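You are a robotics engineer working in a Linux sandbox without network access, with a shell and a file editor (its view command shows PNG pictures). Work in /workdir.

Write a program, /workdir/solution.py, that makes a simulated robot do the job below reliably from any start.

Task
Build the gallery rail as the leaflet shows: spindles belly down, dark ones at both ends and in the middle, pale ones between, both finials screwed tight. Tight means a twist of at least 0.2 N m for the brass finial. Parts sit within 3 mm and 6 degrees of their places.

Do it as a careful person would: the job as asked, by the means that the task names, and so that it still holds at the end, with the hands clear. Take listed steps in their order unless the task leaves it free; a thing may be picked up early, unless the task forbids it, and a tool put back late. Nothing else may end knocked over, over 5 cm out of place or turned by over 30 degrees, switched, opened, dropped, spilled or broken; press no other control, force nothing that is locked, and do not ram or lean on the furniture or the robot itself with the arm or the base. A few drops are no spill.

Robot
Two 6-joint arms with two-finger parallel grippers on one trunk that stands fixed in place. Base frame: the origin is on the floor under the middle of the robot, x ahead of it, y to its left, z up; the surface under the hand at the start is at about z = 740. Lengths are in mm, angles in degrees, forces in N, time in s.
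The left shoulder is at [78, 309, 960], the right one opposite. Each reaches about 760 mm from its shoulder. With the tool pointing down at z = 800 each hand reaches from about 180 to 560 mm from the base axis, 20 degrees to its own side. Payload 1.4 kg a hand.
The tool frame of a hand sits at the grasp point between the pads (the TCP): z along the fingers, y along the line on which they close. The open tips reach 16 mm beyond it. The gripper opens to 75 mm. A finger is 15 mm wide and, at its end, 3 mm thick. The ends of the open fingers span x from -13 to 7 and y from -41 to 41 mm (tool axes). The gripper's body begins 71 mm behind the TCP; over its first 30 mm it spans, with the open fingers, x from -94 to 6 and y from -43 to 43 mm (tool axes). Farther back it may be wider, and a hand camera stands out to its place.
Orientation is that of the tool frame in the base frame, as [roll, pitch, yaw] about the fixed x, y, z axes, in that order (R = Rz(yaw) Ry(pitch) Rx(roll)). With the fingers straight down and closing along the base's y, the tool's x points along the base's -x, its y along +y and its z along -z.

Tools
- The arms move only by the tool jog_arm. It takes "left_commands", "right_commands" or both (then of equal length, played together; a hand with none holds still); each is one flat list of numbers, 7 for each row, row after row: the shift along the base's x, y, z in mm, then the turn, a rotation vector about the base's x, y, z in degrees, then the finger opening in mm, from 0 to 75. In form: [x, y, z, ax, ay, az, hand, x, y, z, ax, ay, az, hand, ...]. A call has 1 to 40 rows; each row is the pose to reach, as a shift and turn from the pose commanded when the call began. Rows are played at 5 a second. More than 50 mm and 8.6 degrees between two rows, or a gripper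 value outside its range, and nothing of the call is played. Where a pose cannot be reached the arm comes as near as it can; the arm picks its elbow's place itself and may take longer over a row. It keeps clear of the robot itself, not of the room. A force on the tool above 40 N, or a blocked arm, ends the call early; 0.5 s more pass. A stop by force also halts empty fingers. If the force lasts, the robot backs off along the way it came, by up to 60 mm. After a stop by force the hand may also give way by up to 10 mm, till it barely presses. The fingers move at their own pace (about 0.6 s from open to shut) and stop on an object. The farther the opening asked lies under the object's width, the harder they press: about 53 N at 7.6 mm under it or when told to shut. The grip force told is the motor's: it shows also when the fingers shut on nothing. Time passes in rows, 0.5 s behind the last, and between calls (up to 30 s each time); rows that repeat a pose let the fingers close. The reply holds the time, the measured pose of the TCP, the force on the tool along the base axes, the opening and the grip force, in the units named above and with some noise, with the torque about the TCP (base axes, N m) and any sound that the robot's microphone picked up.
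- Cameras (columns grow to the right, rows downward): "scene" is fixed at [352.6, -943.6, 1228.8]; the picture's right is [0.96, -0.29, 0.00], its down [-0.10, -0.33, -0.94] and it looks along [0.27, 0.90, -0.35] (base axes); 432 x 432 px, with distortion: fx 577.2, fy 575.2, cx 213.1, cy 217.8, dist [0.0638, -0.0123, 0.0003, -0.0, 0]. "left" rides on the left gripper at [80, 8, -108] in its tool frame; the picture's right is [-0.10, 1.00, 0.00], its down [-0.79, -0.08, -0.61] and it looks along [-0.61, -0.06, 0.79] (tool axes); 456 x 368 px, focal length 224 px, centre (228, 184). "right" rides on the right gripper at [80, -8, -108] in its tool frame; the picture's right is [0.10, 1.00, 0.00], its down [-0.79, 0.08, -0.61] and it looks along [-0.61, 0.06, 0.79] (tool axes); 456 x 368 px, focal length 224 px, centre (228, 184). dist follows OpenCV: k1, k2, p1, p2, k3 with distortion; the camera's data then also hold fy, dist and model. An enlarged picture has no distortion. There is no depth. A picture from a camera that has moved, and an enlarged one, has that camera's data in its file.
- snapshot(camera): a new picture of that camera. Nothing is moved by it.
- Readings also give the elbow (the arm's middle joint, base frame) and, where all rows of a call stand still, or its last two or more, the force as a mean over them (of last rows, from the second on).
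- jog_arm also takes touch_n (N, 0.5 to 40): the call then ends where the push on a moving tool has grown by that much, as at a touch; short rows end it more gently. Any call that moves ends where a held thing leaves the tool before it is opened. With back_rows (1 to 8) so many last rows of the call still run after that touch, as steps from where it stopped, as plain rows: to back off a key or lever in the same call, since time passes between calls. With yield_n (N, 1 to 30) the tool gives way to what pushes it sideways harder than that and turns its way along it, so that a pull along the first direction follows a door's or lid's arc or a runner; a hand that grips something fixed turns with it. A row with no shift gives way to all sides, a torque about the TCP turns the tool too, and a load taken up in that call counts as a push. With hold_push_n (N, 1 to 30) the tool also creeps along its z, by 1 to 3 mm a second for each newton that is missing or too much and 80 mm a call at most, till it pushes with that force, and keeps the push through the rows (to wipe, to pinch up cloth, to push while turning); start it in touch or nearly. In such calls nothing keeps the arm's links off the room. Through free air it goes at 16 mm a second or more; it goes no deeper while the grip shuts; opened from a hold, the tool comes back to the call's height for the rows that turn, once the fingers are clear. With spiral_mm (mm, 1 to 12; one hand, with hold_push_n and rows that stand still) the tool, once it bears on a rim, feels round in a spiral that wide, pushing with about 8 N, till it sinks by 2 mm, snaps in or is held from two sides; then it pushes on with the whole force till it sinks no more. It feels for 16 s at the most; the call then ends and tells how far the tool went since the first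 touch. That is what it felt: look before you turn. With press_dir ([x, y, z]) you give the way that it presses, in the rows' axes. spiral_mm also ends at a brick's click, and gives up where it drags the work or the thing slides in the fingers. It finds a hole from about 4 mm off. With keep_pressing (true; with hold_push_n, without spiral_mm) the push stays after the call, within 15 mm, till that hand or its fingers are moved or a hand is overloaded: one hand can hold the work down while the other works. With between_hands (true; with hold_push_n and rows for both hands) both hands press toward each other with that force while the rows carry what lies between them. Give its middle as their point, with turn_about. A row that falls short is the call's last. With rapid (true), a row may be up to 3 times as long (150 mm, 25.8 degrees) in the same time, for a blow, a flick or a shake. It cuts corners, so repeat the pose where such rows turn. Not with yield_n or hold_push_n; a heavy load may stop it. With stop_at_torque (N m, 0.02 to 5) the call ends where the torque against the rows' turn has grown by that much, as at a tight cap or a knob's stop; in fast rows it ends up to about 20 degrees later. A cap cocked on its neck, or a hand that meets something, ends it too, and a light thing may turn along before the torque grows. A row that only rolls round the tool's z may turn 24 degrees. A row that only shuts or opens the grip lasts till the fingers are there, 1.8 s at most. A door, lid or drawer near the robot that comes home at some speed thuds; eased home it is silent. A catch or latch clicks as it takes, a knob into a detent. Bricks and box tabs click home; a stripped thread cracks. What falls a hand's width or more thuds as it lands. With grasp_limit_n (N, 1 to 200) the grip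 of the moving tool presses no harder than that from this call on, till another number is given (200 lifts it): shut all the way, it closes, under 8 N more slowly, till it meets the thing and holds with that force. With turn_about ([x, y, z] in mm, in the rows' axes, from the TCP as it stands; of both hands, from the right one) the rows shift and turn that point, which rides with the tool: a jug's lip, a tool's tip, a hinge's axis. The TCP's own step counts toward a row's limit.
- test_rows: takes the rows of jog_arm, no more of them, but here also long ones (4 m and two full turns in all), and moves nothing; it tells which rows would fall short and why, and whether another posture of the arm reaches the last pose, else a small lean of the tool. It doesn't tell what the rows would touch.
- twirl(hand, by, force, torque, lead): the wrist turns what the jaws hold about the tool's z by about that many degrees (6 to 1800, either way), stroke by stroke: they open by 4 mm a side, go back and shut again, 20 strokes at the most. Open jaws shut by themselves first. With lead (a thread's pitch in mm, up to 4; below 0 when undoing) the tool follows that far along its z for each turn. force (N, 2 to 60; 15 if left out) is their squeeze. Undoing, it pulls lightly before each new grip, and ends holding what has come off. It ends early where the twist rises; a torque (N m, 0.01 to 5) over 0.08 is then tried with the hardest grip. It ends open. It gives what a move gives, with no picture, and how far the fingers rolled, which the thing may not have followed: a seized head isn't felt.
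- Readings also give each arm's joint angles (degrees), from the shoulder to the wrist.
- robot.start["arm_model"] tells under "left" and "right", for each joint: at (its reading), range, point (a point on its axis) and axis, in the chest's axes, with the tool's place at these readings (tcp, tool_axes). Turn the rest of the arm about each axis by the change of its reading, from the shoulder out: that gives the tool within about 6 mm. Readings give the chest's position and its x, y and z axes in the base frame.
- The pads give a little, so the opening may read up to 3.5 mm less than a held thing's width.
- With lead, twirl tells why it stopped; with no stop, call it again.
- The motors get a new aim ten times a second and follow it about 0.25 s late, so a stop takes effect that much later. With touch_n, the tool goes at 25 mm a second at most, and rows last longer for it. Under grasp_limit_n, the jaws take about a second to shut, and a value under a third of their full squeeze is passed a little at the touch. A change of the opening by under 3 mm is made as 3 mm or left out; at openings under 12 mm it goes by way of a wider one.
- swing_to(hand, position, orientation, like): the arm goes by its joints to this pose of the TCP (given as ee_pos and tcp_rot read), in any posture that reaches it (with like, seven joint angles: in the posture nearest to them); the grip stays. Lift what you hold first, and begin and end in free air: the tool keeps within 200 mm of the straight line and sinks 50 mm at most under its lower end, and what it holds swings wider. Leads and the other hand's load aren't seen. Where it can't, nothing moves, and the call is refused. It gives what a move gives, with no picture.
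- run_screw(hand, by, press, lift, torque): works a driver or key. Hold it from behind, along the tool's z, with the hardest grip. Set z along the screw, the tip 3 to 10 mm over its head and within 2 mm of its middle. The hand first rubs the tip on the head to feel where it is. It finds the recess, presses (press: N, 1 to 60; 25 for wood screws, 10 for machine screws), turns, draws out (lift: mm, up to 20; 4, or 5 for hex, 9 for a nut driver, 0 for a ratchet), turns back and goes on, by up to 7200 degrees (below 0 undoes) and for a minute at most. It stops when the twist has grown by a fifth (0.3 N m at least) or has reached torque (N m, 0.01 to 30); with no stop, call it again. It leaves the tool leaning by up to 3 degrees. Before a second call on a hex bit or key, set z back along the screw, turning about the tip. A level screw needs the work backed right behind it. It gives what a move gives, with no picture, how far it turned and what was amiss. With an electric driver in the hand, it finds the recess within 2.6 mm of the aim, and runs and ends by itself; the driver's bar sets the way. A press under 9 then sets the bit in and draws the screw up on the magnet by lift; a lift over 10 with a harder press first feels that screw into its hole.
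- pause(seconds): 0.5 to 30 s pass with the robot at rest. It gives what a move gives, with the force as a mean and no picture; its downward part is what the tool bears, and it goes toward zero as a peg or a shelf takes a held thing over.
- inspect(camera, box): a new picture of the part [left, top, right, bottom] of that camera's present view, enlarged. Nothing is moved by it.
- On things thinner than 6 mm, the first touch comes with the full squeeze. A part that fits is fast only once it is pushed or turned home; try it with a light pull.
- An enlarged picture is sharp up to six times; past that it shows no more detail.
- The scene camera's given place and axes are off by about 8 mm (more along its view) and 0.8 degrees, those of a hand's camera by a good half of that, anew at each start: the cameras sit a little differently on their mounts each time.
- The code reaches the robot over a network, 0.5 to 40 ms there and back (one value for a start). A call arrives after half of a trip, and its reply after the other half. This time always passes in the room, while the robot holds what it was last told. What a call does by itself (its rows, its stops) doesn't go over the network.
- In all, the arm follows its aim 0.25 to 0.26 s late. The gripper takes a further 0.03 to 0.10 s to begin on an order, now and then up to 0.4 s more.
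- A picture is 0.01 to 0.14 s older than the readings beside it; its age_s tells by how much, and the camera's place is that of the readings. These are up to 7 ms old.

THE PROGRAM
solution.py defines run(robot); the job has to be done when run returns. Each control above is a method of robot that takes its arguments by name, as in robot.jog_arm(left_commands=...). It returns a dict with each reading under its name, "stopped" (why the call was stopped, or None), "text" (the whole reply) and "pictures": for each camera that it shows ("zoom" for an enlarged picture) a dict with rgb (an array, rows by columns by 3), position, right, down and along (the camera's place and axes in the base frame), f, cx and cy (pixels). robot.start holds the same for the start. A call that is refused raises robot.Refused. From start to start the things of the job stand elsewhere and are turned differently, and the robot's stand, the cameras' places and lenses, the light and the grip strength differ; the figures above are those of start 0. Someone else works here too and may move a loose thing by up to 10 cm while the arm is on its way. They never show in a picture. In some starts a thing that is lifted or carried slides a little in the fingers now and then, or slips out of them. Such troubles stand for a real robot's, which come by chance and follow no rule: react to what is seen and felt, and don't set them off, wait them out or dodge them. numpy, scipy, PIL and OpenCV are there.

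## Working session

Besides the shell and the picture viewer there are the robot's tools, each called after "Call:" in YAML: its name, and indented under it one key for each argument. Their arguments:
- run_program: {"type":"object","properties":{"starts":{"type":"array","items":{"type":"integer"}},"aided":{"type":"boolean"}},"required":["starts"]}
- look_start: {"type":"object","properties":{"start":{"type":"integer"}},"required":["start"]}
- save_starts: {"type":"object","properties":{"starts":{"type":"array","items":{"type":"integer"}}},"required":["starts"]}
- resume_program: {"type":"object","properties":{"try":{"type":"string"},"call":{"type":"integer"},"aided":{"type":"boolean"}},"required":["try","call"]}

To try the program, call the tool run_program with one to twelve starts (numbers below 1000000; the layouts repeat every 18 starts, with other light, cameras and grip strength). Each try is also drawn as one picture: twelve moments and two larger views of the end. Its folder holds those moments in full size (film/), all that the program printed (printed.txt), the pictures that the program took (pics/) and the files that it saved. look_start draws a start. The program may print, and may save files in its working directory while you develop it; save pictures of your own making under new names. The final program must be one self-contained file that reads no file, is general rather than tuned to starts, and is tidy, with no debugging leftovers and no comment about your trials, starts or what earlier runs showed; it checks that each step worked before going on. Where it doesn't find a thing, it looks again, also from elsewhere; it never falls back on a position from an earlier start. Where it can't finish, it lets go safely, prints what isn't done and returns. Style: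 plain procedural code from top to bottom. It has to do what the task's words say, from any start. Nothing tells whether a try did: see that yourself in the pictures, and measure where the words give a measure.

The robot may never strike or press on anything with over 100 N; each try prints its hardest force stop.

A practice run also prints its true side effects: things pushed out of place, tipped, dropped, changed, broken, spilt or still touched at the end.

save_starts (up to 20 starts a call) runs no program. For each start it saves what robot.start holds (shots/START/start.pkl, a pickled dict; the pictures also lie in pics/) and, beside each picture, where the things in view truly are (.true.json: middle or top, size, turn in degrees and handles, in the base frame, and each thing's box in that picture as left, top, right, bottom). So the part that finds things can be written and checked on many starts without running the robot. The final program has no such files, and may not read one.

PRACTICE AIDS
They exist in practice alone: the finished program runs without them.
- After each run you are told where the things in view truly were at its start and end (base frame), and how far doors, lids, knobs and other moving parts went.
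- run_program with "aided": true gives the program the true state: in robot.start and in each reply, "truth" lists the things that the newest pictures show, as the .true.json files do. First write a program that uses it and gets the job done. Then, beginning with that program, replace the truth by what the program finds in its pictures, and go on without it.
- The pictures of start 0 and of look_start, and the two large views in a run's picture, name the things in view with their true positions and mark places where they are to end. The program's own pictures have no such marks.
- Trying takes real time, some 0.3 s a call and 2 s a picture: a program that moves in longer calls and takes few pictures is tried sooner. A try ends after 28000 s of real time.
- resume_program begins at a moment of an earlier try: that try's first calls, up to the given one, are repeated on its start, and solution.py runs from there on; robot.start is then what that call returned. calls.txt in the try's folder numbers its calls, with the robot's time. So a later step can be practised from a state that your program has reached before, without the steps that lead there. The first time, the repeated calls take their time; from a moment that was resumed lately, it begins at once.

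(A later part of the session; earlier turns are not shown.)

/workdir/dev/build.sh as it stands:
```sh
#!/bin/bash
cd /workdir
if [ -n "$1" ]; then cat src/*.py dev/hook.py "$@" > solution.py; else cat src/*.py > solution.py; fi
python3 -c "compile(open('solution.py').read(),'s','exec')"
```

```bash
cd /workdir && cat src/70_skills.py
```

```text
# ---------------------------------------------------------------- taking and setting down

def sag(job, hand):
    """How far the tool is above its command; this grows when it bears on something."""
    return read_pose(job, hand)[0][2] - job["command"][hand][0][2]


def misses_of(job, aims):
    """How far the tools are from their aims, each given as (a point in the tool, the place where it belongs)."""
    misses = {hand: placed(here(job, hand), point) - place for hand, (point, place) in aims.items()}
    if len(aims) == len(job["load"]) == 2:
        # Hands that hold one rail can't work off different misses along it.
        along = unit(aims["left"][1] - aims["right"][1])
        excess = along * ((misses["left"] - misses["right"]) @ along) / 2
        misses = {hand: misses[hand] - SIDE[hand] * excess for hand in HANDS}
    return misses


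def steer(job, misses, rises):
    """One step that works off some of the tools' sideways misses."""
    play(job, {hand: [shifted(job["command"][hand], np.r_[np.clip(-0.7 * miss[:2], -2.5, 2.5), rises[hand]])]
               for hand, miss in misses.items()})
    check_loads(job)


def wiggle(job, hands, radius):
    circles = [radius * yawed(angle)[:, 0] for angle in range(0, 720, 60)] + [ZERO]
    play(job, {hand: [shifted(job["command"][hand], shift) for shift in circles] for hand in hands})


def creep(job, aims, end, tolerance, slack=0):
    """Lowers the tools step by step, steering them over their aims, till they are end mm above them.

    The joints stick and lag, so each step goes by the readings. What comes to rest more than slack mm early
    has caught on an edge, and is wiggled. Tells whether the tools got there.
    """
    radii = [1.5, 2, 2.5, 3, 4]
    for _ in range(50):
        misses = misses_of(job, aims)
        aligned = all(np.linalg.norm(miss[:2]) < tolerance or miss[2] < -2 for miss in misses.values())
        resting = {hand: sag(job, hand) > 9 for hand in aims}
        short = [hand for hand, miss in misses.items() if miss[2] > end + slack * resting[hand]]
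        if aligned and not short:
            return True
        if any(resting[hand] for hand in short):
            if not radii:
                return False
            wiggle(job, aims, radii.pop(0))
            misses = misses_of(job, aims)
        heights = {hand: miss[2] - max(end, 0) for hand, miss in misses.items()}
        steer(job, misses, {hand: -np.clip(0.6 * height - 1.2, 1.2, 7) * (hand in short and (aligned or height > 4) and sag(job, hand) < 11)
                            for hand, height in heights.items()})
    return False


def ease_up(job, hands, height):
    """Raises the tools straight up, step by step."""
    aims = {hand: (ZERO, here(job, hand)[0]) for hand in hands}
    for _ in range(int(height / 2) + 6):
        misses = misses_of(job, aims)
        if all(miss[2] > height for miss in misses.values()):
            return
        steer(job, misses, dict.fromkeys(hands, 4))


def nudge(job, shifts, step=3):
    """Shifts the hands' commands, whatever the tools then do."""
    return play(job, line(job, job["command"], {hand: shifted(job["command"][hand], shift) for hand, shift in shifts.items()}, step))


def ends_of(kind, pose):
    return along_axis(pose, np.array([0, length_of(kind)]))


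def look_again(job, hand, thing, search):
    """Fits a loose part anew from close by."""
    kind = thing["kind"]
    view = look_at(job, hand, ends_of(kind, thing["pose"]), radius_of(kind) + search + 6)
    pose, fit = fit_resting([view], kind, thing["colour"], thing["pose"], solids(job, thing), search, 2 * search)
    if fit < GOOD_FIT:
        thing.update(seen=False, seat=None)
        raise Trouble(f"a {kind} isn't where it was")
    if thing["on"] and not thing["seat"]:
        set_pose(job, thing["on"], shifted(thing["on"]["pose"], pose[0] - thing["pose"][0]))
    thing["pose"] = pose


def make_way(job, hand, point):
    """Parks the other hand if it is near where a hand has to go."""
    if SIDE[hand] * (point[1] - here(job, OTHER[hand])[0][1]) < 300:
        park(job, [OTHER[hand]])


def take(job, thing, plan):
    """Grips a part as planned, and lifts it clear."""
    kind, hand, tool = thing["kind"], plan["hand"], plan["tool"]
    on_part = compose(inverse(thing["pose"]), tool)
    job["opening"][hand] = opening_for(kind)
    make_way(job, hand, tool[0])
    fly(job, {hand: approach(tool)})
    look_again(job, hand, thing, 9)
    travel(job, {hand: shifted(compose(thing["pose"], on_part), 10 * UP)}, 15)
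    look_again(job, hand, thing, 3)
    tool = compose(thing["pose"], on_part)
    creep(job, {hand: (ZERO, tool[0])}, 2, 1.2)
    set_fingers(job, {hand: 0})
    if abs(gap(job, hand) + 2 - 2 * GRIP_RADIUS[kind]) > 5:
        set_fingers(job, {hand: opening_for(kind)})
        raise Trouble(f"the {hand} hand missed a {kind}")
    grip = compose(inverse(here(job, hand)), (thing["pose"][0], tool[1] @ plan["held"][1]))
    job["load"][hand] = kind, (grip[0] * [1, 0, 1], grip[1])
    job["carried"] = thing
    thing.update(seen=False, on=None)
    ease_up(job, [hand], TENON if kind == "spindle" else 3)
    travel(job, {hand: approach(tool, job["load"][hand])}, 15)


def relax(job, hands):
    """Takes the strain out of the arms, so that they don't jump when the fingers open."""
    play(job, {hand: [read_pose(job, hand)] for hand in hands})


def let_go(job, openings):
    """Opens the fingers and takes them up clear."""
    job.update(load={}, carried=None)
    relax(job, openings)
    set_fingers(job, openings)
    travel(job, {hand: approach(here(job, hand)) for hand in openings}, 12)


def fit_load(job, hand, views):
    """Fits the held part, which may have slid along its length or swung between the pads."""
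    kind, held = job["load"][hand]
    tool = views[0]["tool"]
    pose, closing = compose(tool, held), tool[1][:, 1]
    axis, across = pose[1][:, 2], np.cross(pose[1][:, 2], closing)
    for search in (4, 14):
        freedoms = [slide(axis, search, search), slide(closing, 2, 1), slide(across, 3, 3),
                    swivel(closing, tool[0], search, 1.5 * search - 4), swivel(across, tool[0], 1)]
        fitted, share, _ = fit_outline(views, kind, pose, freedoms)
        if share > 0.5:
            job["load"][hand] = kind, compose(inverse(tool), fitted)
            return
    raise Trouble(f"the {kind} in the {hand} hand can't be made out")


def set_down(job, hand, goal):
    """Sets the carried part on the table."""
    kind, held = job["load"][hand]
    make_way(job, hand, goal[0])
    fly(job, {hand: above(compose(goal, inverse(held)), (kind, held))})
    travel(job, {hand: compose(shifted(goal, 15 * UP), inverse(held))}, 15)
    creep(job, {hand: (held[0], goal[0])}, 1.5, 5, 15)
    nudge(job, {hand: -4 * UP})
    job["carried"].update(pose=(np.r_[placed(here(job, hand), held[0])[:2], goal[0][2]], goal[1]), seen=True)
    let_go(job, {hand: opening_for(kind)})


def put_away(job):
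    """Puts the carried part on an open place: on its end if it can stand, else as flat as the grip allows."""
    (hand, load), = job["load"].items()
    kind, balls, spots = load[0], cloud(solids(job)), free_spots(job, job["carried"])
    for tilt in (0, 90, 70, 50, 30, 10)[kind == "spindle":]:
        lift = radius_of(kind) * np.sin(np.radians(tilt)) * UP
        goals = [(spot + lift, yawed(angle) @ turn([0, way * tilt, 0])) for spot in spots for angle in range(0, 360, 20) for way in (1, -1)]
        goal, cost = best_goal(job, hand, load, goals, balls, here(job, hand)[0])
        if cost < np.inf:
            return set_down(job, hand, goal)
    raise Trouble(f"there is no place to put a {kind} down")


def bring(job, thing, goals):
    """Gets a part in hand with a grip that suits one of the goals, setting it down in between as needed. Gives hand and goal."""
    if thing is job["carried"]:
        (hand, load), = job["load"].items()
        goal, cost = best_goal(job, hand, load, goals, cloud(solids(job)), here(job, hand)[0])
        if cost < np.inf:
            return hand, goal
        put_away(job)
    for regrips in range(3):
        plan = best_grip(job, thing, goals)
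        aside = None if plan and (regrips or plan["at goal"] < 9) else step_aside(job, thing, goals)
        if aside:
            take(job, thing, aside)
            set_down(job, aside["hand"], aside["goal"])
        elif plan:
            take(job, thing, plan)
            return plan["hand"], plan["goal"]
        else:
            break
    thing["seen"] = False
    raise Trouble(f"a {thing['kind']} can't be gripped where it is")


# ---------------------------------------------------------------- drawing the rails near

def look_round(job, lean):
    """Looks over the table with both hands and finds all loose things anew."""
    views = []
    for hand in HANDS:
        make_way(job, hand, ZERO)
        job["opening"][hand] = 0
        for spot in ROUND:
            fly(job, {hand: lookout(hand, np.add(spot, [0, 0, 0, lean, 0]))})
            views += look_wide(job, hand)
            for view in views[-2:] if hand in job["load"] else ():
                kind, held = job["load"][hand]
                view["free"] = free_mask(view) * (1 - silhouette(view, [(kind, compose(view["tool"], held))], 4))
    survey(job, views)


def look_at_rail(job, hand, rail, search):
    """Fits a rail anew from close by. Its holes repeat, so its end has to be where the wood ends."""
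    kind = rail["kind"]
    near = on_board(kind, rail["pose"], SIDE[hand] * 180)
    view = look_at(job, hand, on_board(kind, rail["pose"], SIDE[hand] * np.array([100, 245])), 40)
    freedoms = [slide(way, search, search) for way in np.eye(3)[:2]] + [swivel(UP, near, 0.5)]
    pose, share, found = fit_outline([view], kind, rail["pose"], freedoms, in_the_way([view], near[None], solids(job, rail), 90))
    (within, beyond), shown = colour_at([view], "red", on_board(kind, pose, SIDE[hand] * np.array([[228], [262]]), [-8, 0, 8]))
    if share < GOOD_FIT or found < 30 or (shown[0].all() and within.mean() < 0.3) or (kind == "top" and beyond.mean() > 0.7):
        rail["seen"] = False
        raise Trouble(f"the {kind} rail isn't where it was")
    return pose


def locate_rail(job, rail, search):
    """Fits a rail anew, each hand looking at its own end. Gives its pose as each hand sees it."""
    poses = {hand: look_at_rail(job, hand, rail, search) for hand in HANDS}
    left, right = (on_board(rail["kind"], poses[hand], SIDE[hand] * 180) for hand in HANDS)
    set_pose(job, rail, board_pose(np.r_[(left + right)[:2] / 2, heading(left - right)]))
    return poses


def draw_near(job):
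    """Clears the way and draws both rails toward the robot, holding the bottom one by its rods."""
    bottom, top = job["bottom"], job["top"]
    path = rail_path(job)
    shoved = board_pose([WORK_X - RAILS_APART, top["pose"][0][1], 90])
    swept = [("bottom", pose) for pose in [bottom["pose"]] + path]
    swept += [("top", (place, pose[1])) for pose in (top["pose"], shoved) for place in np.linspace(top["pose"][0], shoved[0], 6)]
    for thing in job["things"]:
        loose = thing["kind"] in PROFILE and thing["seen"] and not thing["on"]
        if loose and min(distance_to(*place, ends_of(thing["kind"], thing["pose"])).min() for place in swept) < 30:
            plan = step_aside(job, thing, reserved=swept)
            if plan is None:
                raise Trouble(f"a {thing['kind']} can't be taken out of the rails' way")
            take(job, thing, plan)
            set_down(job, plan["hand"], plan["goal"])
    handles = {hand: at_end(job, "post", SIDE[hand]) or at_end(job, "rod", SIDE[hand]) for hand in HANDS}
    tools = {hand: handle_grip(job, hand, handles[hand], path) for hand in HANDS}
    openings = {hand: opening_for(handles[hand]["kind"]) + 6 for hand in HANDS}
    job["opening"].update(openings)
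    fly(job, {hand: approach(tools[hand]) for hand in HANDS})
    on_rail = {hand: compose(inverse(bottom["pose"]), tools[hand]) for hand in HANDS}
    tools = {hand: compose(pose, on_rail[hand]) for hand, pose in locate_rail(job, bottom, 7).items()}
    travel(job, {hand: shifted(tools[hand], 10 * UP) for hand in HANDS}, 15)
    creep(job, {hand: (ZERO, tools[hand][0]) for hand in HANDS}, 3, 1.5)
    set_fingers(job, dict.fromkeys(HANDS, 0))
    if any(gap(job, hand) < 2 for hand in HANDS):
        raise Trouble("the bottom rail's rods were missed")
    on_rail = {hand: compose(inverse(bottom["pose"]), here(job, hand)) for hand in HANDS}
    for pose in path:
        travel(job, {hand: compose(pose, on_rail[hand]) for hand in HANDS}, 10)
    set_pose(job, bottom, path[-1])
    set_pose(job, top, shoved if top["pose"][0][0] > shoved[0][0] else top["pose"])
    let_go(job, openings)
    locate_rail(job, bottom, 10)


# ---------------------------------------------------------------- setting parts in

def across_view(view, point, spread, search):
    """The two freedoms of shifting that a view can tell at a point."""
    ray = unit(point - view["camera"][0])
    sideways = unit(np.cross(ray, UP))
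    return [slide(sideways, 4, search), slide(np.cross(sideways, ray), spread, search)]


def sight(job, hand, host, mouth):
    """Looks with both hands at the held part and at the rail or rod that takes it. Gives the point where it enters."""
    kind, held = job["load"][hand]
    part = kind, compose(here(job, hand), held)
    points = np.vstack([ends_of(*part), mouth - 10 * UP])
    views = [look_at(job, hand, points, 30), look_at(job, OTHER[hand], points, 20)]
    pose = host["pose"]
    for view in views:
        others = in_the_way([view], mouth[None], solids(job, host), 130) + [part]
        freedoms = across_view(view, mouth, 0.5, 7) + [swivel(UP, mouth, 0.2)] * (host["kind"] in BOARD)
        fitted, share, found = fit_outline([view], host["kind"], pose, freedoms, others)
        if share < 0.35 or found < 15:
            raise Trouble(f"the place for a {kind} can't be made out")
        shift = compose(fitted, compose(inverse(pose), standing(mouth)))[0] - mouth
        if view is views[0]:
            pose, mouth = fitted, mouth + shift
        else:
            view.update(camera=shifted(view["camera"], -shift), tool=shifted(view["tool"], -shift),
                        beside=[(views[0]["tool"], views[0]["gap"])])
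            del view["free"]
    fit_load(job, hand, views)
    return mouth


def set_in(job, hand, goal, host, depth):
    """Brings the held part over its socket or rod, steers it in and lowers it by depth."""
    kind, entry = job["load"][hand][0], goal[0] + depth * UP
    hover = compose(shifted(goal, (depth + 20) * UP), inverse(job["load"][hand][1]))
    fly(job, {hand: above(hover, job["load"][hand]), OTHER[hand]: watch_pose(job, OTHER[hand], entry, hover)})
    mouth = entry
    for _ in range(4):
        travel(job, {hand: compose((mouth + 20 * UP, goal[1]), inverse(job["load"][hand][1]))}, 15)
        for end, tolerance in ((5, 1.0), (-min(5, depth / 2), 0.6)):
            mouth = sight(job, hand, host, entry)
            foot = job["load"][hand][1][0]
            entered = creep(job, {hand: (foot, mouth)}, end, tolerance)
        if entered and creep(job, {hand: (foot, mouth - depth * UP)}, 1.5, 5, min(4, depth / 3)):
            nudge(job, {hand: -5 * UP})
            return wiggle(job, [hand], 1.5)
        ease_up(job, [hand], mouth[2] + 3 - placed(here(job, hand), foot)[2])
    raise Trouble(f"a {kind} doesn't go in")


def next_part(job, kind):
    """The loose part to build in next, and its seat: from the left, and spindles from the ends inward."""
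    seats = open_seats(job, kind)
    parts = [thing for thing in job["things"] if thing["kind"] == kind and not thing["seat"] and (thing["seen"] or thing is job["carried"])]
    if not parts:
        raise Trouble(f"a {kind} is missing")
    middle = job["bottom"]["pose"][0][1]
    thing = min(parts, key=lambda part: (part is not job["carried"], part["pose"][0][1] < middle,
                                         part["pose"][0][0] if kind == "spindle" else -part["pose"][0][1]))
    side = -1 if thing["pose"][0][1] < middle and (kind == "spindle" or len(parts) == 1) else 1
    return thing, max((seat for seat in seats if seat[1] == thing["colour"]), key=lambda seat: side * seat[2])


def fit_part(job, kind):
    """Builds in one post, spindle or finial, and looks whether it stands in its seat."""
    thing, seat = next_part(job, kind)
    hand, goal = bring(job, thing, spins(seat_pose(job, seat)[0]))
    host = {"post": at_end(job, "rod", seat[2]), "spindle": job["bottom"], "finial": job["top"]}[kind]
    set_in(job, hand, goal, host, seat[4])
    thing.update(pose=goal, seen=True)
    let_go(job, {hand: opening_for(kind)})
    views = [look_at(job, looking, ends_of(kind, goal), 25) for looking in HANDS]
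    thing["seen"] = max(fit_resting([view], kind, thing["colour"], goal, solids(job, thing), 3)[1] for view in views) > GOOD_FIT
    if not thing["seen"]:
        raise Trouble(f"a {kind} doesn't stand in its seat")
    thing.update(on=job["bottom"], seat=seat)
```

```bash
cd /workdir && cat src/75_top.py src/80_screw.py src/90_main.py
```

```text
# ---------------------------------------------------------------- the top rail

def end_grip(job, hand, poses):
    """The best pose, in the top rail's frame, for a tool that holds it across near one end through some poses."""
    balls, options = cloud(solids(job, job["top"])), []
    for along, pitch in itertools.product(range(150, 200, 10), range(0, 41, 5)):
        grip = np.array([SIDE[hand] * along, 0, 0.0]), tool_rotation(90 + SIDE[hand] * 90, pitch)
        grip = shifted(grip, (3 - finger_points(grip, 0)[:, 2].min()) * UP)
        tools = [compose(pose, grip) for pose in poses]
        view = dict(job["arm"][hand], camera=compose(grip, true_mount(job["arm"][hand])))
        row = project(view, np.array([SIDE[hand] * (ROD_AT + 14), 0, -45]))[0][1]
        cost = sum(pose_cost(job, hand, tool, shifted(tool, 45 * UP), opening_for("top"), balls) for tool in tools)
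        options.append((cost + max(0, 16 - row) + row / 30, grip))
    cost, grip = min(options, key=lambda option: option[0])
    if cost == np.inf:
        raise Trouble("the top rail can't be gripped where it is")
    return grip


def carry_top(job, pose, step):
    travel(job, {hand: compose(pose, inverse(held)) for hand, (_, held) in job["load"].items()}, step)


def take_top(job, seat):
    """Grips the top rail with both hands and lifts it over the gallery's height."""
    top = job["top"]
    job["opening"].update(dict.fromkeys(HANDS, opening_for("top")))
    grips = {hand: end_grip(job, hand, [top["pose"], seat]) for hand in HANDS}
    fly(job, {hand: approach(compose(top["pose"], grips[hand])) for hand in HANDS})
    locate_rail(job, top, 22)
    travel(job, {hand: shifted(compose(top["pose"], grips[hand]), 22 * UP) for hand in HANDS}, 15)
    seen = locate_rail(job, top, 4)
    creep(job, {hand: (ZERO, placed(seen[hand], grips[hand][0])) for hand in HANDS}, 1, 1.2)
    set_fingers(job, dict.fromkeys(HANDS, 0))
    if any(abs(gap(job, hand) + 2 - BOARD["top"][1]) > 4 for hand in HANDS):
        raise Trouble("the top rail was missed")
    job["load"].update({hand: ("top", compose(inverse(here(job, hand)), seen[hand])) for hand in HANDS})
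    job["carried"], top["seen"] = top, False
    carry_top(job, shifted(top["pose"], (CLEAR + 8 - TABLE) * UP), 12)


def lay_top(job):
    """Lays the top rail back where it was taken from."""
    top = job["top"]
    travel(job, {hand: shifted(here(job, hand), max(0, CLEAR + 20 - here(job, hand)[0][2]) * UP) for hand in job["load"]}, 8)
    for height in (CLEAR - TABLE, 15):
        carry_top(job, shifted(top["pose"], height * UP), 10)
    creep(job, {hand: (ZERO, compose(top["pose"], inverse(held))[0]) for hand, (_, held) in job["load"].items()}, 1, 5, 15)
    top["seen"] = True
    let_go(job, dict.fromkeys(HANDS, opening_for("top")))


def sight_end(job, hand):
    """Looks at the held rail's end and at the rod beside it. Gives the aim that brings the rail's hole onto the rod."""
    hole, rod = SIDE[hand] * ROD_AT * np.eye(3)[0], at_end(job, "rod", SIDE[hand])["pose"]
    rail = compose(here(job, hand), job["load"][hand][1])
    view = look_at(job, hand, np.array([placed(rail, hole), placed(rail, 0.8 * hole), along_axis(rod, 75)]), 24)
    lengthwise, across, _ = rail[1].T
    freedoms = [slide(lengthwise, 8, 14), slide(across, 3, 3), slide(UP, 1), swivel(across, view["tool"][0], 0.5),
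                swivel(UP, view["tool"][0], 0.5)]
    rail, share, _ = fit_outline([view], "top", rail, freedoms)
    if share < GOOD_FIT:
        raise Trouble(f"the top rail in the {hand} hand can't be made out")
    job["load"][hand] = "top", compose(inverse(view["tool"]), rail)
    rod, share, _ = fit_outline([view], "stem", rod, [slide(way, 6, 8) for way in np.eye(3)[:2]], [("top", rail)])
    if share < GOOD_FIT:
        raise Trouble("the rods aren't where they were")
    return placed(job["load"][hand][1], hole), along_axis(rod, length_of("rod"))


def fit_top(job):
    """Sets the top rail on the rods and the spindles, and presses it home."""
    seat, = open_seats(job, "top")
    pose, depth = seat_pose(job, seat), seat[4]
    take_top(job, pose)
    for _ in range(4):
        carry_top(job, shifted(pose, (depth + 16) * UP + 45 * pose[1][:, 1]), 10)
        aims = {hand: sight_end(job, hand) for hand in HANDS}
        carry_top(job, shifted(pose, (depth + 14) * UP), 8)
        if creep(job, aims, -6, 0.6) and creep(job, {hand: (point, place - depth * UP) for hand, (point, place) in aims.items()}, 1.5, 5, 3):
            nudge(job, dict.fromkeys(HANDS, -10 * UP))
            job["top"].update(pose=pose, seen=True, on=job["bottom"], seat=seat)
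            return let_go(job, dict.fromkeys(HANDS, opening_for("top")))
        ease_up(job, HANDS, depth)
    raise Trouble("the top rail doesn't go on")


# ---------------------------------------------------------------- screwing the finials down

def yaw_of(tool):
    return heading(np.cross(tool[1][:, 1], UP))


def stroke_ends(job, hand, finial, centre):
    """The yaws, from and to, of the least awkward clockwise stroke about an upright line."""
    balls, yaws = cloud(solids(job, finial)), np.arange(165, -166, -15)
    tools = [(centre, tool_rotation(yaw, 0)) for yaw in yaws]
    costs = np.array([pose_cost(job, hand, tool, approach(tool), opening_for("finial"), balls) for tool in tools])
    for steps in (11, 9, 7, 5):
        sums = [costs[first:first + steps + 1].sum() for first in range(len(yaws) - steps)]
        if min(sums) < np.inf:
            return yaws[np.argmin(sums)], yaws[np.argmin(sums) + steps]
    raise Trouble("there is no room to turn a finial")


def roll(job, hand, centre, yaw, step, **options):
    """Turns an upright tool about its point to a yaw, by some degrees a row. Tells why it was stopped."""
    start = yaw + wrap(yaw_of(here(job, hand)) - yaw + 90 * np.sign(step)) - 90 * np.sign(step)
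    yaws = np.r_[np.arange(start, yaw, step), yaw, yaw]
    return play(job, {hand: [motor_pose(job, hand, (centre, tool_rotation(each, 0))) for each in yaws]}, **options)


def centre_on(job, hand, centre):
    for _ in range(4):
        misses = misses_of(job, {hand: (ZERO, centre)})
        if np.linalg.norm(misses[hand][:2]) < 1:
            return
        steer(job, misses, {hand: 0})


def hold_gallery(job, hand):
    """Grips the top rail near one end, so that the gallery can't swing round."""
    top = job["top"]
    grip = end_grip(job, hand, [top["pose"]])
    job["opening"][hand] = opening_for("top")
    fly(job, {hand: above(shifted(compose(top["pose"], grip), 35 * UP))})
    creep(job, {hand: (ZERO, placed(look_at_rail(job, hand, top, 8), grip[0]))}, 2, 1)
    set_fingers(job, {hand: 0})
    if abs(gap(job, hand) + 2 - BOARD["top"][1]) > 4:
        raise Trouble("the top rail was missed")


def screw_down(job, finial):
    """Screws a finial home stroke by stroke, then tightens it slowly while the other hand holds the gallery."""
    hand, opening = "left" if finial["seat"][2] > 0 else "right", opening_for("finial")
    centre = seat_pose(job, finial["seat"])[0] + (GRIP_AT["finial"] - 3) * UP
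    first, last = stroke_ends(job, hand, finial, centre)
    park(job, [hand])
    hold_gallery(job, OTHER[hand])
    job["opening"][hand] = opening
    fly(job, {hand: (centre + 32 * UP, tool_rotation(first, 0))})
    look_again(job, hand, finial, 6)
    centre[:2] = finial["pose"][0][:2]
    creep(job, {hand: (ZERO, centre)}, 2, 1)
    snug = False
    while finial["turns"] < 2 * FINIAL_TURNS:
        centre_on(job, hand, centre)
        set_fingers(job, {hand: 0})
        if abs(gap(job, hand) + 2 - 2 * GRIP_RADIUS["finial"]) > 4:
            raise Trouble("a finial was missed")
        before = here(job, hand)
        if snug:
            stopped = roll(job, hand, centre, first - 60, -1.5, stop_at_torque=TWIST)
        else:
            stopped = roll(job, hand, centre - 2 * UP, last, -7.5, stop_at_torque=TWIST / 2)
        after = here(job, hand)
        finial["turns"] += abs(wrap(yaw_of(before) - yaw_of(after) - 90) + 90) / 360
        finial["pose"] = shifted(seat_pose(job, finial["seat"]), -min(finial["turns"], FINIAL_TURNS) * UP)
        if stopped and "torque" not in stopped:
            raise Trouble("the turning of a finial was stopped")
        if stopped and finial["turns"] < FINIAL_TURNS - 2:
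            raise Trouble("a finial binds before it is home")
        if stopped and snug:
            finial["tight"] = True
            return let_go(job, {hand: opening, OTHER[hand]: opening_for("top")})
        snug = bool(stopped)
        if not stopped:
            # The finial's axis lies about midway between the tool's places before and after half a turn.
            centre[:2] = (before[0] + after[0])[:2] / 2
        relax(job, [hand])
        set_fingers(job, {hand: opening})
        roll(job, hand, centre, first, 7.5)
    raise Trouble("a finial doesn't get tight")


# ---------------------------------------------------------------- the job

def begin(robot):
    job = {"robot": robot, "reading": dict(robot.start), "opening": dict.fromkeys(HANDS, 75), "lag": dict.fromkeys(HANDS, 0.0),
           "arm": {hand: read_arm(robot.start, hand) for hand in HANDS}, "load": {}, "carried": None, "things": []}
    job["command"] = {hand: read_pose(job, hand) for hand in HANDS}
    return job


def take_stock(job):
    """Calibrates the arms and finds all things."""
    park(job, HANDS)
    rails, views = calibrate(job)
    for kind, colour, count in KIT:
        for _ in range(count):
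            thing = new_thing(job, kind, colour, rails.get(kind))
            if kind in RAILS:
                job[kind] = thing
    for side in (1, -1):
        seat = "rod", None, side * ROD_AT, BOARD["bottom"][2], 0
        new_thing(job, "rod", None, seat_pose(job, seat), job["bottom"], seat)
    survey(job, views)


def build(job):
    """Does the leaflet's steps that are still open."""
    for kind in RAILS:
        if not job[kind]["seen"]:
            raise Trouble(f"the {kind} rail is missing")
    if on_board("bottom", job["bottom"]["pose"], [-ROD_AT, ROD_AT])[:, 0].max() > WORK_X + 25 and not job["top"]["seat"]:
        if job["carried"]:
            put_away(job)
        draw_near(job)
    for kind in ("post", "spindle"):
        while open_seats(job, kind):
            fit_part(job, kind)
    if open_seats(job, "top"):
        fit_top(job)
    for _ in range(2):
        if not job["carried"]:
            for finial in loose_finials(job):
                screw_down(job, finial)
        if open_seats(job, "finial"):
            fit_part(job, "finial")
    for finial in loose_finials(job):
        screw_down(job, finial)


def loose_finials(job):
    return [thing for thing in job["things"] if thing["kind"] == "finial" and thing["seat"] and not thing["tight"]]


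def free_hands(job):
    """Opens the hands that carry nothing, lays the top rail back, and lifts both hands clear."""
    relax(job, HANDS)
    if job["carried"] and job["carried"]["kind"] == "top":
        lay_top(job)
    set_fingers(job, {hand: 0 if hand in job["load"] else min(75, gap(job, hand) + 14) for hand in HANDS})
    travel(job, {hand: approach(here(job, hand), job["load"].get(hand)) for hand in HANDS}, 10)


def left_undone(job):
    steps = [f"{len(open_seats(job, kind))} {name} not set" for kind, name in
             (("post", "post(s)"), ("spindle", "spindle(s)"), ("top", "top rail"), ("finial", "finial(s)")) if open_seats(job, kind)]
    return steps + ["a finial not tight" for _ in loose_finials(job)]


def run(robot):
    job = begin(robot)
    for attempt in range(10):
        try:
            if attempt:
                free_hands(job)
            if job["things"]:
                look_round(job, (0, 10, -10)[attempt % 3])
            else:
                take_stock(job)
            build(job)
            break
        except (Trouble, robot.Refused) as trouble:
            print(f"Looking again: {trouble}.")
    try:
        free_hands(job)
        if job["carried"]:
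            put_away(job)
        park(job, HANDS)
    except (Trouble, robot.Refused) as trouble:
        print(f"The hands aren't clear: {trouble}.")
    undone = left_undone(job)
    print("Not done: " + ", ".join(undone) + "." if undone else "The gallery rail is built, and both finials are tight.")
```

```bash
cd /workdir && dev/build.sh dev/full.py && wc -l solution.py
```

```text
2140 solution.py
```

Call:
run_program:
  starts: [7]

```text
start 7: the program ran to its end; ended at 910 s after 738 calls; force stops 0; side effects: none; picture: runs/033_start7/film.png
truly, at the start (base frame, mm): bottom rail middle [599.0, -46.0, 798.0], turned -96.0 degrees; top rail middle [435.0, -55.0, 747.0], turned -89.0 degrees; end post middle [505.0, 189.0, 775.0], turned -50.0 degrees; end post middle [365.0, -156.0, 775.0], turned 176.0 degrees; dark spindle middle [522.0, 255.0, 797.0], turned -85.0 degrees; pale spindle middle [566.0, 259.0, 797.0], turned -85.0 degrees; pale spindle middle [581.0, -352.0, 797.0], turned -96.0 degrees; dark spindle middle [538.0, -347.0, 797.0], turned -96.0 degrees; dark spindle middle [609.0, 263.0, 797.0], turned -85.0 degrees; pale spindle middle [494.0, -343.0, 797.0], turned -96.0 degrees; pale spindle middle [653.0, 267.0, 797.0], turned -85.0 degrees; dark spindle middle [625.0, -357.0, 797.0], turned -96.0 degrees; brass finial middle [499.0, 374.0, 757.0], turned -56.0 degrees; brass finial middle [507.0, -430.0, 757.0], turned -89.0 degrees; spindle block middle [588.0, 261.0, 751.0], turned -85.0 degrees; spindle block middle [560.0, -350.0, 751.0], turned -96.0 degrees
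truly, at the end (base frame, mm): bottom rail middle [414.0, -36.0, 798.0], turned -90.0 degrees; top rail middle [330.0, -53.0, 747.0], turned -90.0 degrees; end post middle [414.0, 178.0, 795.0], turned -36.0 degrees; end post middle [352.0, 303.0, 775.0], turned -67.0 degrees; dark spindle middle [522.0, 255.0, 797.0], turned -85.0 degrees; pale spindle middle [566.0, 259.0, 797.0], turned -85.0 degrees; pale spindle middle [581.0, -352.0, 797.0], turned -96.0 degrees; dark spindle middle [538.0, -347.0, 797.0], turned -96.0 degrees; dark spindle middle [609.0, 263.0, 797.0], turned -85.0 degrees; pale spindle middle [494.0, -343.0, 797.0], turned -96.0 degrees; pale spindle middle [653.0, 267.0, 797.0], turned -85.0 degrees; dark spindle middle [625.0, -357.0, 797.0], turned -96.0 degrees; brass finial middle [499.0, 374.0, 757.0], turned -56.0 degrees; brass finial middle [507.0, -430.0, 757.0], turned -89.0 degrees; spindle block middle [560.0, -350.0, 751.0], turned -96.0 degrees
Looking again: a post doesn't stand in its seat.
Looking again: the place for a post can't be made out.
Looking again: the place for a post can't be made out.
Looking again: the place for a post can't be made out.
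Looking again: the place for a post can't be made out.
Looking again: the place for a post can't be made out.
Looking again: the place for a post can't be made out.
Looking again: the place for a post can't be made out.
Looking again: the place for a post can't be made out.
Looking again: the place for a post can't be made out.
Not done: 2 post(s) not set, 8 spindle(s) not set, 1 top rail not set, 2 finial(s) not set.
```

```bash
cd /workdir && grep -v "^\[.*\]   thing" runs/033_start7/out.txt | cut -c1-260 | head -120
```

```text
[   35 c29 v18]     fingers {'left': 75} [(array([421.2,  60. , 911.1]), array([0., 0., 0.]), 75.0, 0.0)]
[   39 c35 v22]     fingers {'left': 75} [(array([430. , 117.2, 917.7]), array([0. , 0.1, 0. ]), 75.0, 0.1)]
[   83 c74 v48]     fingers {'right': 75} [(array([422. , -60. , 912.1]), array([0., 0., 0.]), 75.0, 0.0)]
[   87 c80 v52]     fingers {'right': 75} [(array([ 430. , -118.8,  918.2]), array([-0. , -0. , -0.1]), 75.0, 0.1)]
[   97 c91 v60]     fit fit_resting bottom v41 share 0.99 n 385 moved [-0.67 -1.12  0.  ] turn [0.   0.   0.05]
[   97 c91 v60]     fit fit_resting bottom v57 share 0.96 n 281 moved [ 0.08 -0.31  0.  ] turn [0.   0.   0.15]
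[   97 c91 v60]     fit fit_resting bottom v10 share 0.99 n 366 moved [-0.81  0.63  0.  ] turn [0.   0.   0.03]
[   97 c91 v60]     resting survey bottom red fit 0.95
[   97 c91 v60]     fit fit_resting top v26 share 0.97 n 389 moved [0.23 0.11 0.  ] turn [0.   0.   0.02]
[   97 c91 v60]     fit fit_resting top v57 share 0.98 n 294 moved [0.03 0.37 0.  ] turn [ 0.  0. -0.]
[   97 c91 v60]     fit fit_resting top v4 share 0.99 n 364 moved [-0.91  0.39  0.  ] turn [0.   0.   0.09]
[   97 c91 v60]     resting survey top red fit 0.92
[   97 c91 v60]     fit fit_resting block v39 share 0.64 n 108 moved [ 8.23 -5.42  0.  ] turn [0.   0.   1.47]
[   97 c91 v60]     fit fit_resting block v32 share 0.80 n 134 moved [ 7.48 -7.9   0.  ] turn [0.  0.  1.6]
[   97 c91 v60]     fit fit_resting block v42 share 0.63 n 78 moved [ 7.69 -7.42  0.  ] turn [0.   0.   2.33]
[   97 c91 v60]     fit fit_resting block v21 share 0.65 n 61 moved [-6.3  -2.97  0.  ] turn [0.   0.   1.07]
[   97 c91 v60]     fit fit_resting block v11 share 0.91 n 153 moved [6.39 0.35 0.  ] turn [0.   0.   1.15]
[   97 c91 v60]     fit fit_resting block v8 share 0.80 n 134 moved [6.94 0.21 0.  ] turn [0.   0.   1.06]
[   97 c91 v60]     fit fit_resting block v7 share 0.38 n 48 moved [1.52 1.27 0.  ] turn [ 0.    0.   -0.13]
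[   97 c91 v60]     fit fit_resting block v15 share 0.01 n 1 moved [-1.37 -1.29  0.  ] turn [0.   0.   0.53]
[   97 c91 v60]     fit fit_resting block v11 share 0.46 n 78 moved [-5.44 12.63  0.  ] turn [ 0.    0.   -3.13]
[   97 c91 v60]     fit fit_resting block v13 share 0.40 n 68 moved [-5.87 10.49  0.  ] turn [ 0.   0.  -2.7]
[   97 c91 v60]     fit fit_resting block v14 share 0.39 n 65 moved [ 7.59 14.29  0.  ] turn [ 0.    0.   -2.94]
[   97 c91 v60]     resting find_in_seats post red fit 0.00
[   97 c91 v60]     resting find_in_seats post red fit 0.00
[   97 c91 v60]     fit fit_resting post v58 share 0.95 n 196 moved [-1.76  0.65  0.  ] turn [0. 0. 0.]
[   97 c91 v60]     fit fit_resting post v47 share 0.89 n 200 moved [-2.18  1.53  0.  ] turn [0. 0. 0.]
[   97 c91 v60]     fit fit_resting post v20 share 0.91 n 227 moved [-0.95 -0.49  0.  ] turn [0. 0. 0.]
[   97 c91 v60]     fit fit_resting post v21 share 0.85 n 212 moved [-0.28 -0.99  0.  ] turn [0. 0. 0.]
[   97 c91 v60]     fit fit_resting post v10 share 0.88 n 227 moved [-1.49 -0.01  0.  ] turn [0. 0. 0.]
[   97 c91 v60]     fit fit_resting post v14 share 0.86 n 217 moved [-1.36  0.89  0.  ] turn [0. 0. 0.]
[   97 c91 v60]     fit fit_resting post v21 share 0.19 n 48 moved [-4.16 -0.87  0.  ] turn [0. 0. 0.]
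[   97 c91 v60]     fit fit_resting post v10 share 0.51 n 76 moved [-6.17  8.4   0.  ] turn [0. 0. 0.]
[   97 c91 v60]     fit fit_resting post v14 share 0.27 n 67 moved [-6.35  0.57  0.  ] turn [0. 0. 0.]
[   97 c91 v60]     fit fit_resting post v42 share 0.10 n 25 moved [ 5.56 -6.79  0.  ] turn [0. 0. 0.]
[   97 c91 v60]     fit fit_resting post v21 share 0.52 n 128 moved [5.06 1.47 0.  ] turn [ 0.   -0.    1.35]
[   97 c91 v60]     fit fit_resting post v14 share 0.41 n 98 moved [ 0.58 -0.05  0.  ] turn [-0.   -0.    5.96]
[   97 c91 v60]     fit fit_resting post v29 share 0.58 n 147 moved [3.85 3.9  0.  ] turn [-0.   -0.   -4.21]
[   97 c91 v60]     fit fit_resting post v21 share 0.52 n 128 moved [4.22 2.9  0.  ] turn [-0.    0.    1.36]
[   97 c91 v60]     fit fit_resting post v14 share 0.48 n 117 moved [-1.85  2.9   0.  ] turn [-0.   -0.    2.54]
[   97 c91 v60]     fit fit_resting post v29 share 0.58 n 147 moved [ 6.3  -0.74  0.  ] turn [-0.   -0.   -4.32]
[   97 c91 v60]     fit fit_resting post v32 share 0.13 n 27 moved [ 8.34 -1.3   0.  ] turn [ 0.   -0.    7.46]
[   97 c91 v60]     fit fit_resting post v20 share 0.11 n 28 moved [ 3.16 -5.97  0.  ] turn [-0.   -0.   -0.18]
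[   97 c91 v60]     fit fit_resting post v2 share 0.51 n 126 moved [ 5.5  -6.89  0.  ] turn [-0.   0.   1.7]
[   97 c91 v60]     fit fit_resting post v32 share 0.10 n 20 moved [ 1.1  -7.62  0.  ] turn [0.  0.  7.1]
[   97 c91 v60]     fit fit_resting post v20 share 0.31 n 78 moved [ 0.6  -6.29  0.  ] turn [-0.   -0.   -0.09]
[   97 c91 v60]     fit fit_resting post v32 share 0.18 n 27 moved [0.29 2.48 0.  ] turn [-0.   -0.   10.78]
[   97 c91 v60]     fit fit_resting post v2 share 0.26 n 64 moved [0.19 8.51 0.  ] turn [ 0.   -0.   10.42]
[   97 c91 v60]     fit fit_resting post v20 share 0.31 n 78 moved [ 0.7  -6.27  0.  ] turn [-0.    0.   -0.09]
[   97 c91 v60]     fit fit_resting post v32 share 0.19 n 28 moved [-12.69  -0.24   0.  ] turn [ 0.    0.   10.94]
[   97 c91 v60]     fit fit_resting post v2 share 0.26 n 62 moved [-12.1    4.74   0.  ] turn [ 0.   -0.   10.06]
[   97 c91 v60]     fit fit_resting post v21 share 0.28 n 66 moved [-1.94  6.24  0.  ] turn [-0.   -0.   -8.31]
[   97 c91 v60]     fit fit_resting post v10 share 0.03 n 6 moved [-2.51 10.98  0.  ] turn [ 0.    0.   -9.27]
[   97 c91 v60]     fit fit_resting post v14 share 0.30 n 72 moved [2.53 7.77 0.  ] turn [ 0.    0.   -3.21]
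[   97 c91 v60]     fit fit_resting post v21 share 0.27 n 64 moved [ 3.91 -1.96  0.  ] turn [ 0.    0.   -8.03]
[   97 c91 v60]     fit fit_resting post v10 share 0.05 n 11 moved [3.29 3.78 0.  ] turn [-0.   0.  -3.7]
[   97 c91 v60]     fit fit_resting post v14 share 0.30 n 73 moved [4.98 4.68 0.  ] turn [-0.    0.   -3.25]
[   97 c91 v60]     fit fit_resting finial v17 share 0.03 n 5 moved [-0.49 -1.42  0.  ] turn [0. 0. 0.]
[   97 c91 v60]     resting find_in_seats finial brass fit 0.00
[   97 c91 v60]     fit fit_resting finial v56 share 0.04 n 6 moved [1.5  0.54 0.  ] turn [0. 0. 0.]
[   97 c91 v60]     resting find_in_seats finial brass fit 0.00
[   97 c91 v60]     fit fit_resting finial v11 share 0.94 n 128 moved [-1.01 -0.68  0.  ] turn [0. 0. 0.]
[   97 c91 v60]     fit fit_resting finial v13 share 0.93 n 139 moved [-1.25 -0.41  0.  ] turn [0. 0. 0.]
[   97 c91 v60]     fit fit_resting finial v8 share 0.92 n 141 moved [-0.35 -0.56  0.  ] turn [0. 0. 0.]
[   97 c91 v60]     fit fit_resting finial v42 share 0.84 n 67 moved [-0.28 -1.11  0.  ] turn [0. 0. 0.]
[   97 c91 v60]     fit fit_resting finial v40 share 0.94 n 146 moved [-0.1  -1.48  0.  ] turn [0. 0. 0.]
[   97 c91 v60]     fit fit_resting finial v39 share 0.89 n 136 moved [-0.04 -1.37  0.  ] turn [0. 0. 0.]
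[   97 c91 v60]     fit fit_resting finial v40 share 0.61 n 92 moved [ 7.48 -3.23  0.  ] turn [ 0.   -0.    9.66]
[   97 c91 v60]     fit fit_resting finial v32 share 0.63 n 96 moved [10.72 -6.94  0.  ] turn [-0.   -0.    9.62]
[   97 c91 v60]     fit fit_resting finial v58 share 0.29 n 43 moved [ 2.19 -6.32  0.  ] turn [-0.    0.   -6.37]
[   97 c91 v60]     fit fit_resting finial v40 share 0.62 n 84 moved [6.23 2.92 0.  ] turn [ 0.   0.  13.8]
[   97 c91 v60]     fit fit_resting finial v39 share 0.31 n 44 moved [-3.68  5.06  0.  ] turn [-0.   -0.   -4.95]
[   97 c91 v60]     fit fit_resting finial v32 share 0.36 n 55 moved [-3.99 -2.21  0.  ] turn [ -0.    -0.   -21.76]
[   97 c91 v60]     fit fit_resting finial v40 share 0.32 n 37 moved [ 4.24 -0.25  0.  ] turn [-0.    0.    0.33]
[   97 c91 v60]     fit fit_resting finial v39 share 0.24 n 34 moved [0.03 3.42 0.  ] turn [ 0.    0.   -1.64]
[   97 c91 v60]     fit fit_resting finial v32 share 0.36 n 32 moved [-2.49 -3.87  0.  ] turn [-0.   -0.    7.29]
[   97 c91 v60]     fit fit_resting finial v40 share 0.52 n 68 moved [3.14 1.75 0.  ] turn [ 0.   -0.    0.66]
[   97 c91 v60]     fit fit_resting finial v32 share 0.58 n 82 moved [ 6.29 -2.09  0.  ] turn [ 0.   -0.    1.26]
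[   97 c91 v60]     fit fit_resting finial v58 share 0.49 n 71 moved [ 2.03 -3.77  0.  ] turn [ 0.   -0.   11.69]
[   97 c91 v60]     fit fit_resting finial v40 share 0.64 n 92 moved [-2.98 -0.21  0.  ] turn [ 0.    0.   10.33]
[   97 c91 v60]     fit fit_resting finial v32 share 0.72 n 104 moved [-0.24 -2.57  0.  ] turn [-0.    0.    9.04]
[   97 c91 v60]     fit fit_resting finial v58 share 0.70 n 101 moved [ 2.52 -3.68  0.  ] turn [-0.    0.    0.33]
[   97 c91 v60]     fit fit_resting finial v40 share 0.50 n 78 moved [-0.35  0.47  0.  ] turn [-0.   -0.   -3.71]
[   97 c91 v60]     fit fit_resting finial v39 share 0.67 n 104 moved [0.5  1.36 0.  ] turn [-0.    0.   11.46]
[   97 c91 v60]     fit fit_resting finial v32 share 0.42 n 61 moved [2.81 1.65 0.  ] turn [ -0.    0.  -14.1]
[   97 c91 v60]     fit fit_resting finial v40 share 0.37 n 40 moved [-1.3  -4.22  0.  ] turn [-0.    0.    0.67]
[   97 c91 v60]     fit fit_resting finial v39 share 0.60 n 93 moved [-0.65  8.66  0.  ] turn [  0.    -0.   -16.23]
[   97 c91 v60]     fit fit_resting finial v32 share 0.31 n 34 moved [ 9.21 -1.69  0.  ] turn [-0.   -0.   10.81]
[   97 c91 v60]     fit fit_resting finial v40 share 0.46 n 63 moved [ 5.93 -5.34  0.  ] turn [ 0.    0.   13.85]
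[   97 c91 v60]     fit fit_resting finial v32 share 0.59 n 71 moved [ 6.48 -8.46  0.  ] turn [0.   0.   7.06]
[   97 c91 v60]     fit fit_resting finial v58 share 0.29 n 43 moved [12.63 -5.86  0.  ] turn [-0.    0.   28.34]
[   97 c91 v60]     fit fit_resting finial v11 share 0.66 n 93 moved [-1.34 -0.38  0.  ] turn [ 0.   -0.   -4.54]
[   97 c91 v60]     fit fit_resting finial v13 share 0.25 n 31 moved [ 2.59 -4.3   0.  ] turn [-0.    0.   23.39]
[   97 c91 v60]     fit fit_resting finial v8 share 0.41 n 53 moved [-0.44 -6.59  0.  ] turn [ 0.  -0.  -7.9]
[   97 c91 v60]     fit fit_resting finial v11 share 0.41 n 53 moved [ 0.7  -2.99  0.  ] turn [-0.   -0.   -2.98]
[   97 c91 v60]     fit fit_resting finial v13 share 0.35 n 48 moved [ 0.15 -1.23  0.  ] turn [0.   0.   9.03]
[   97 c91 v60]     fit fit_resting finial v8 share 0.28 n 36 moved [ 1.22 -0.39  0.  ] turn [-0.    0.   19.17]
[   97 c91 v60]     fit fit_resting finial v11 share 0.38 n 36 moved [-0.75  7.85  0.  ] turn [-0.    0.   13.87]
[   97 c91 v60]     fit fit_resting finial v13 share 0.35 n 51 moved [-5.74 -3.94  0.  ] turn [-0.   0.  -6.6]
[   97 c91 v60]     fit fit_resting finial v8 share 0.27 n 39 moved [-2.24 -4.37  0.  ] turn [-0.   -0.   -5.52]
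[   97 c91 v60]     fit fit_resting finial v13 share 0.24 n 28 moved [-6.01 -6.04  0.  ] turn [ 0.   -0.   -7.94]
[   97 c91 v60]     fit fit_resting finial v8 share 0.37 n 53 moved [-1.8  -1.57  0.  ] turn [-0.  -0.   8.9]
[   97 c91 v60]     fit fit_resting finial v29 share 0.64 n 98 moved [ 8.29 10.07  0.  ] turn [-0.   -0.    4.07]
[   97 c91 v60]     fit fit_resting finial v11 share 0.38 n 59 moved [7.4 2.5 0. ] turn [ 0.   -0.   -8.26]
[   97 c91 v60]     fit fit_resting finial v13 share 0.36 n 44 moved [-3.71 -1.71  0.  ] turn [-0.   -0.   17.89]
[   97 c91 v60]     fit fit_resting finial v8 share 0.41 n 50 moved [ 7.96 -2.34  0.  ] turn [ 0.   -0.   -2.13]
[   97 c91 v60]     fit fit_resting finial v11 share 0.50 n 68 moved [8.32 3.72 0.  ] turn [  0.     0.   -17.35]
[   97 c91 v60]     fit fit_resting finial v13 share 0.64 n 95 moved [-7.75 -7.44  0.  ] turn [ 0.   -0.   21.62]
[   97 c91 v60]     fit fit_resting finial v8 share 0.50 n 63 moved [ 2.25 -2.45  0.  ] turn [ 0.   -0.    3.42]
[   97 c91 v60]     fit fit_resting finial v11 share 0.42 n 40 moved [-1.23  1.32  0.  ] turn [-0.   -0.    5.12]
[   97 c91 v60]     fit fit_resting finial v13 share 0.69 n 104 moved [-0.37 -4.71  0.  ] turn [ 0.   -0.   -7.49]
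[   97 c91 v60]     fit fit_resting finial v8 share 0.63 n 99 moved [-0.63 -6.68  0.  ] turn [-0.   0.   9.4]
[   97 c91 v60]     fit fit_resting finial v13 share 0.14 n 20 moved [ 2.9  -0.49  0.  ] turn [ -0.    -0.   -16.58]
[   97 c91 v60]     fit fit_resting finial v40 share 0.14 n 22 moved [-11.01   5.     0.  ] turn [ -0.    -0.   -13.95]
[   97 c91 v60]     fit fit_resting finial v40 share 0.15 n 22 moved [ 7.46 -0.74  0.  ] turn [ 0.    0.   10.77]
[   97 c91 v60]     fit fit_resting finial v40 share 0.16 n 18 moved [-10.6   12.19   0.  ] turn [ 0.    0.   21.05]
[   97 c91 v60]     fit fit_resting finial v40 share 0.21 n 32 moved [-13.38   7.53   0.  ] turn [-0.   -0.   23.63]
[   97 c91 v60]     fit fit_resting finial v58 share 0.28 n 41 moved [-8.18 -4.68  0.  ] turn [ 0.   -0.   22.04]
[   97 c91 v60]     fit fit_resting finial v34 share 0.22 n 31 moved [-10.9   5.5   0. ] turn [ 0.   -0.   24.91]
[   97 c91 v60]     fit fit_resting finial v40 share 0.18 n 26 moved [0.13 6.98 0.  ] turn [-0.    0.    3.33]
```

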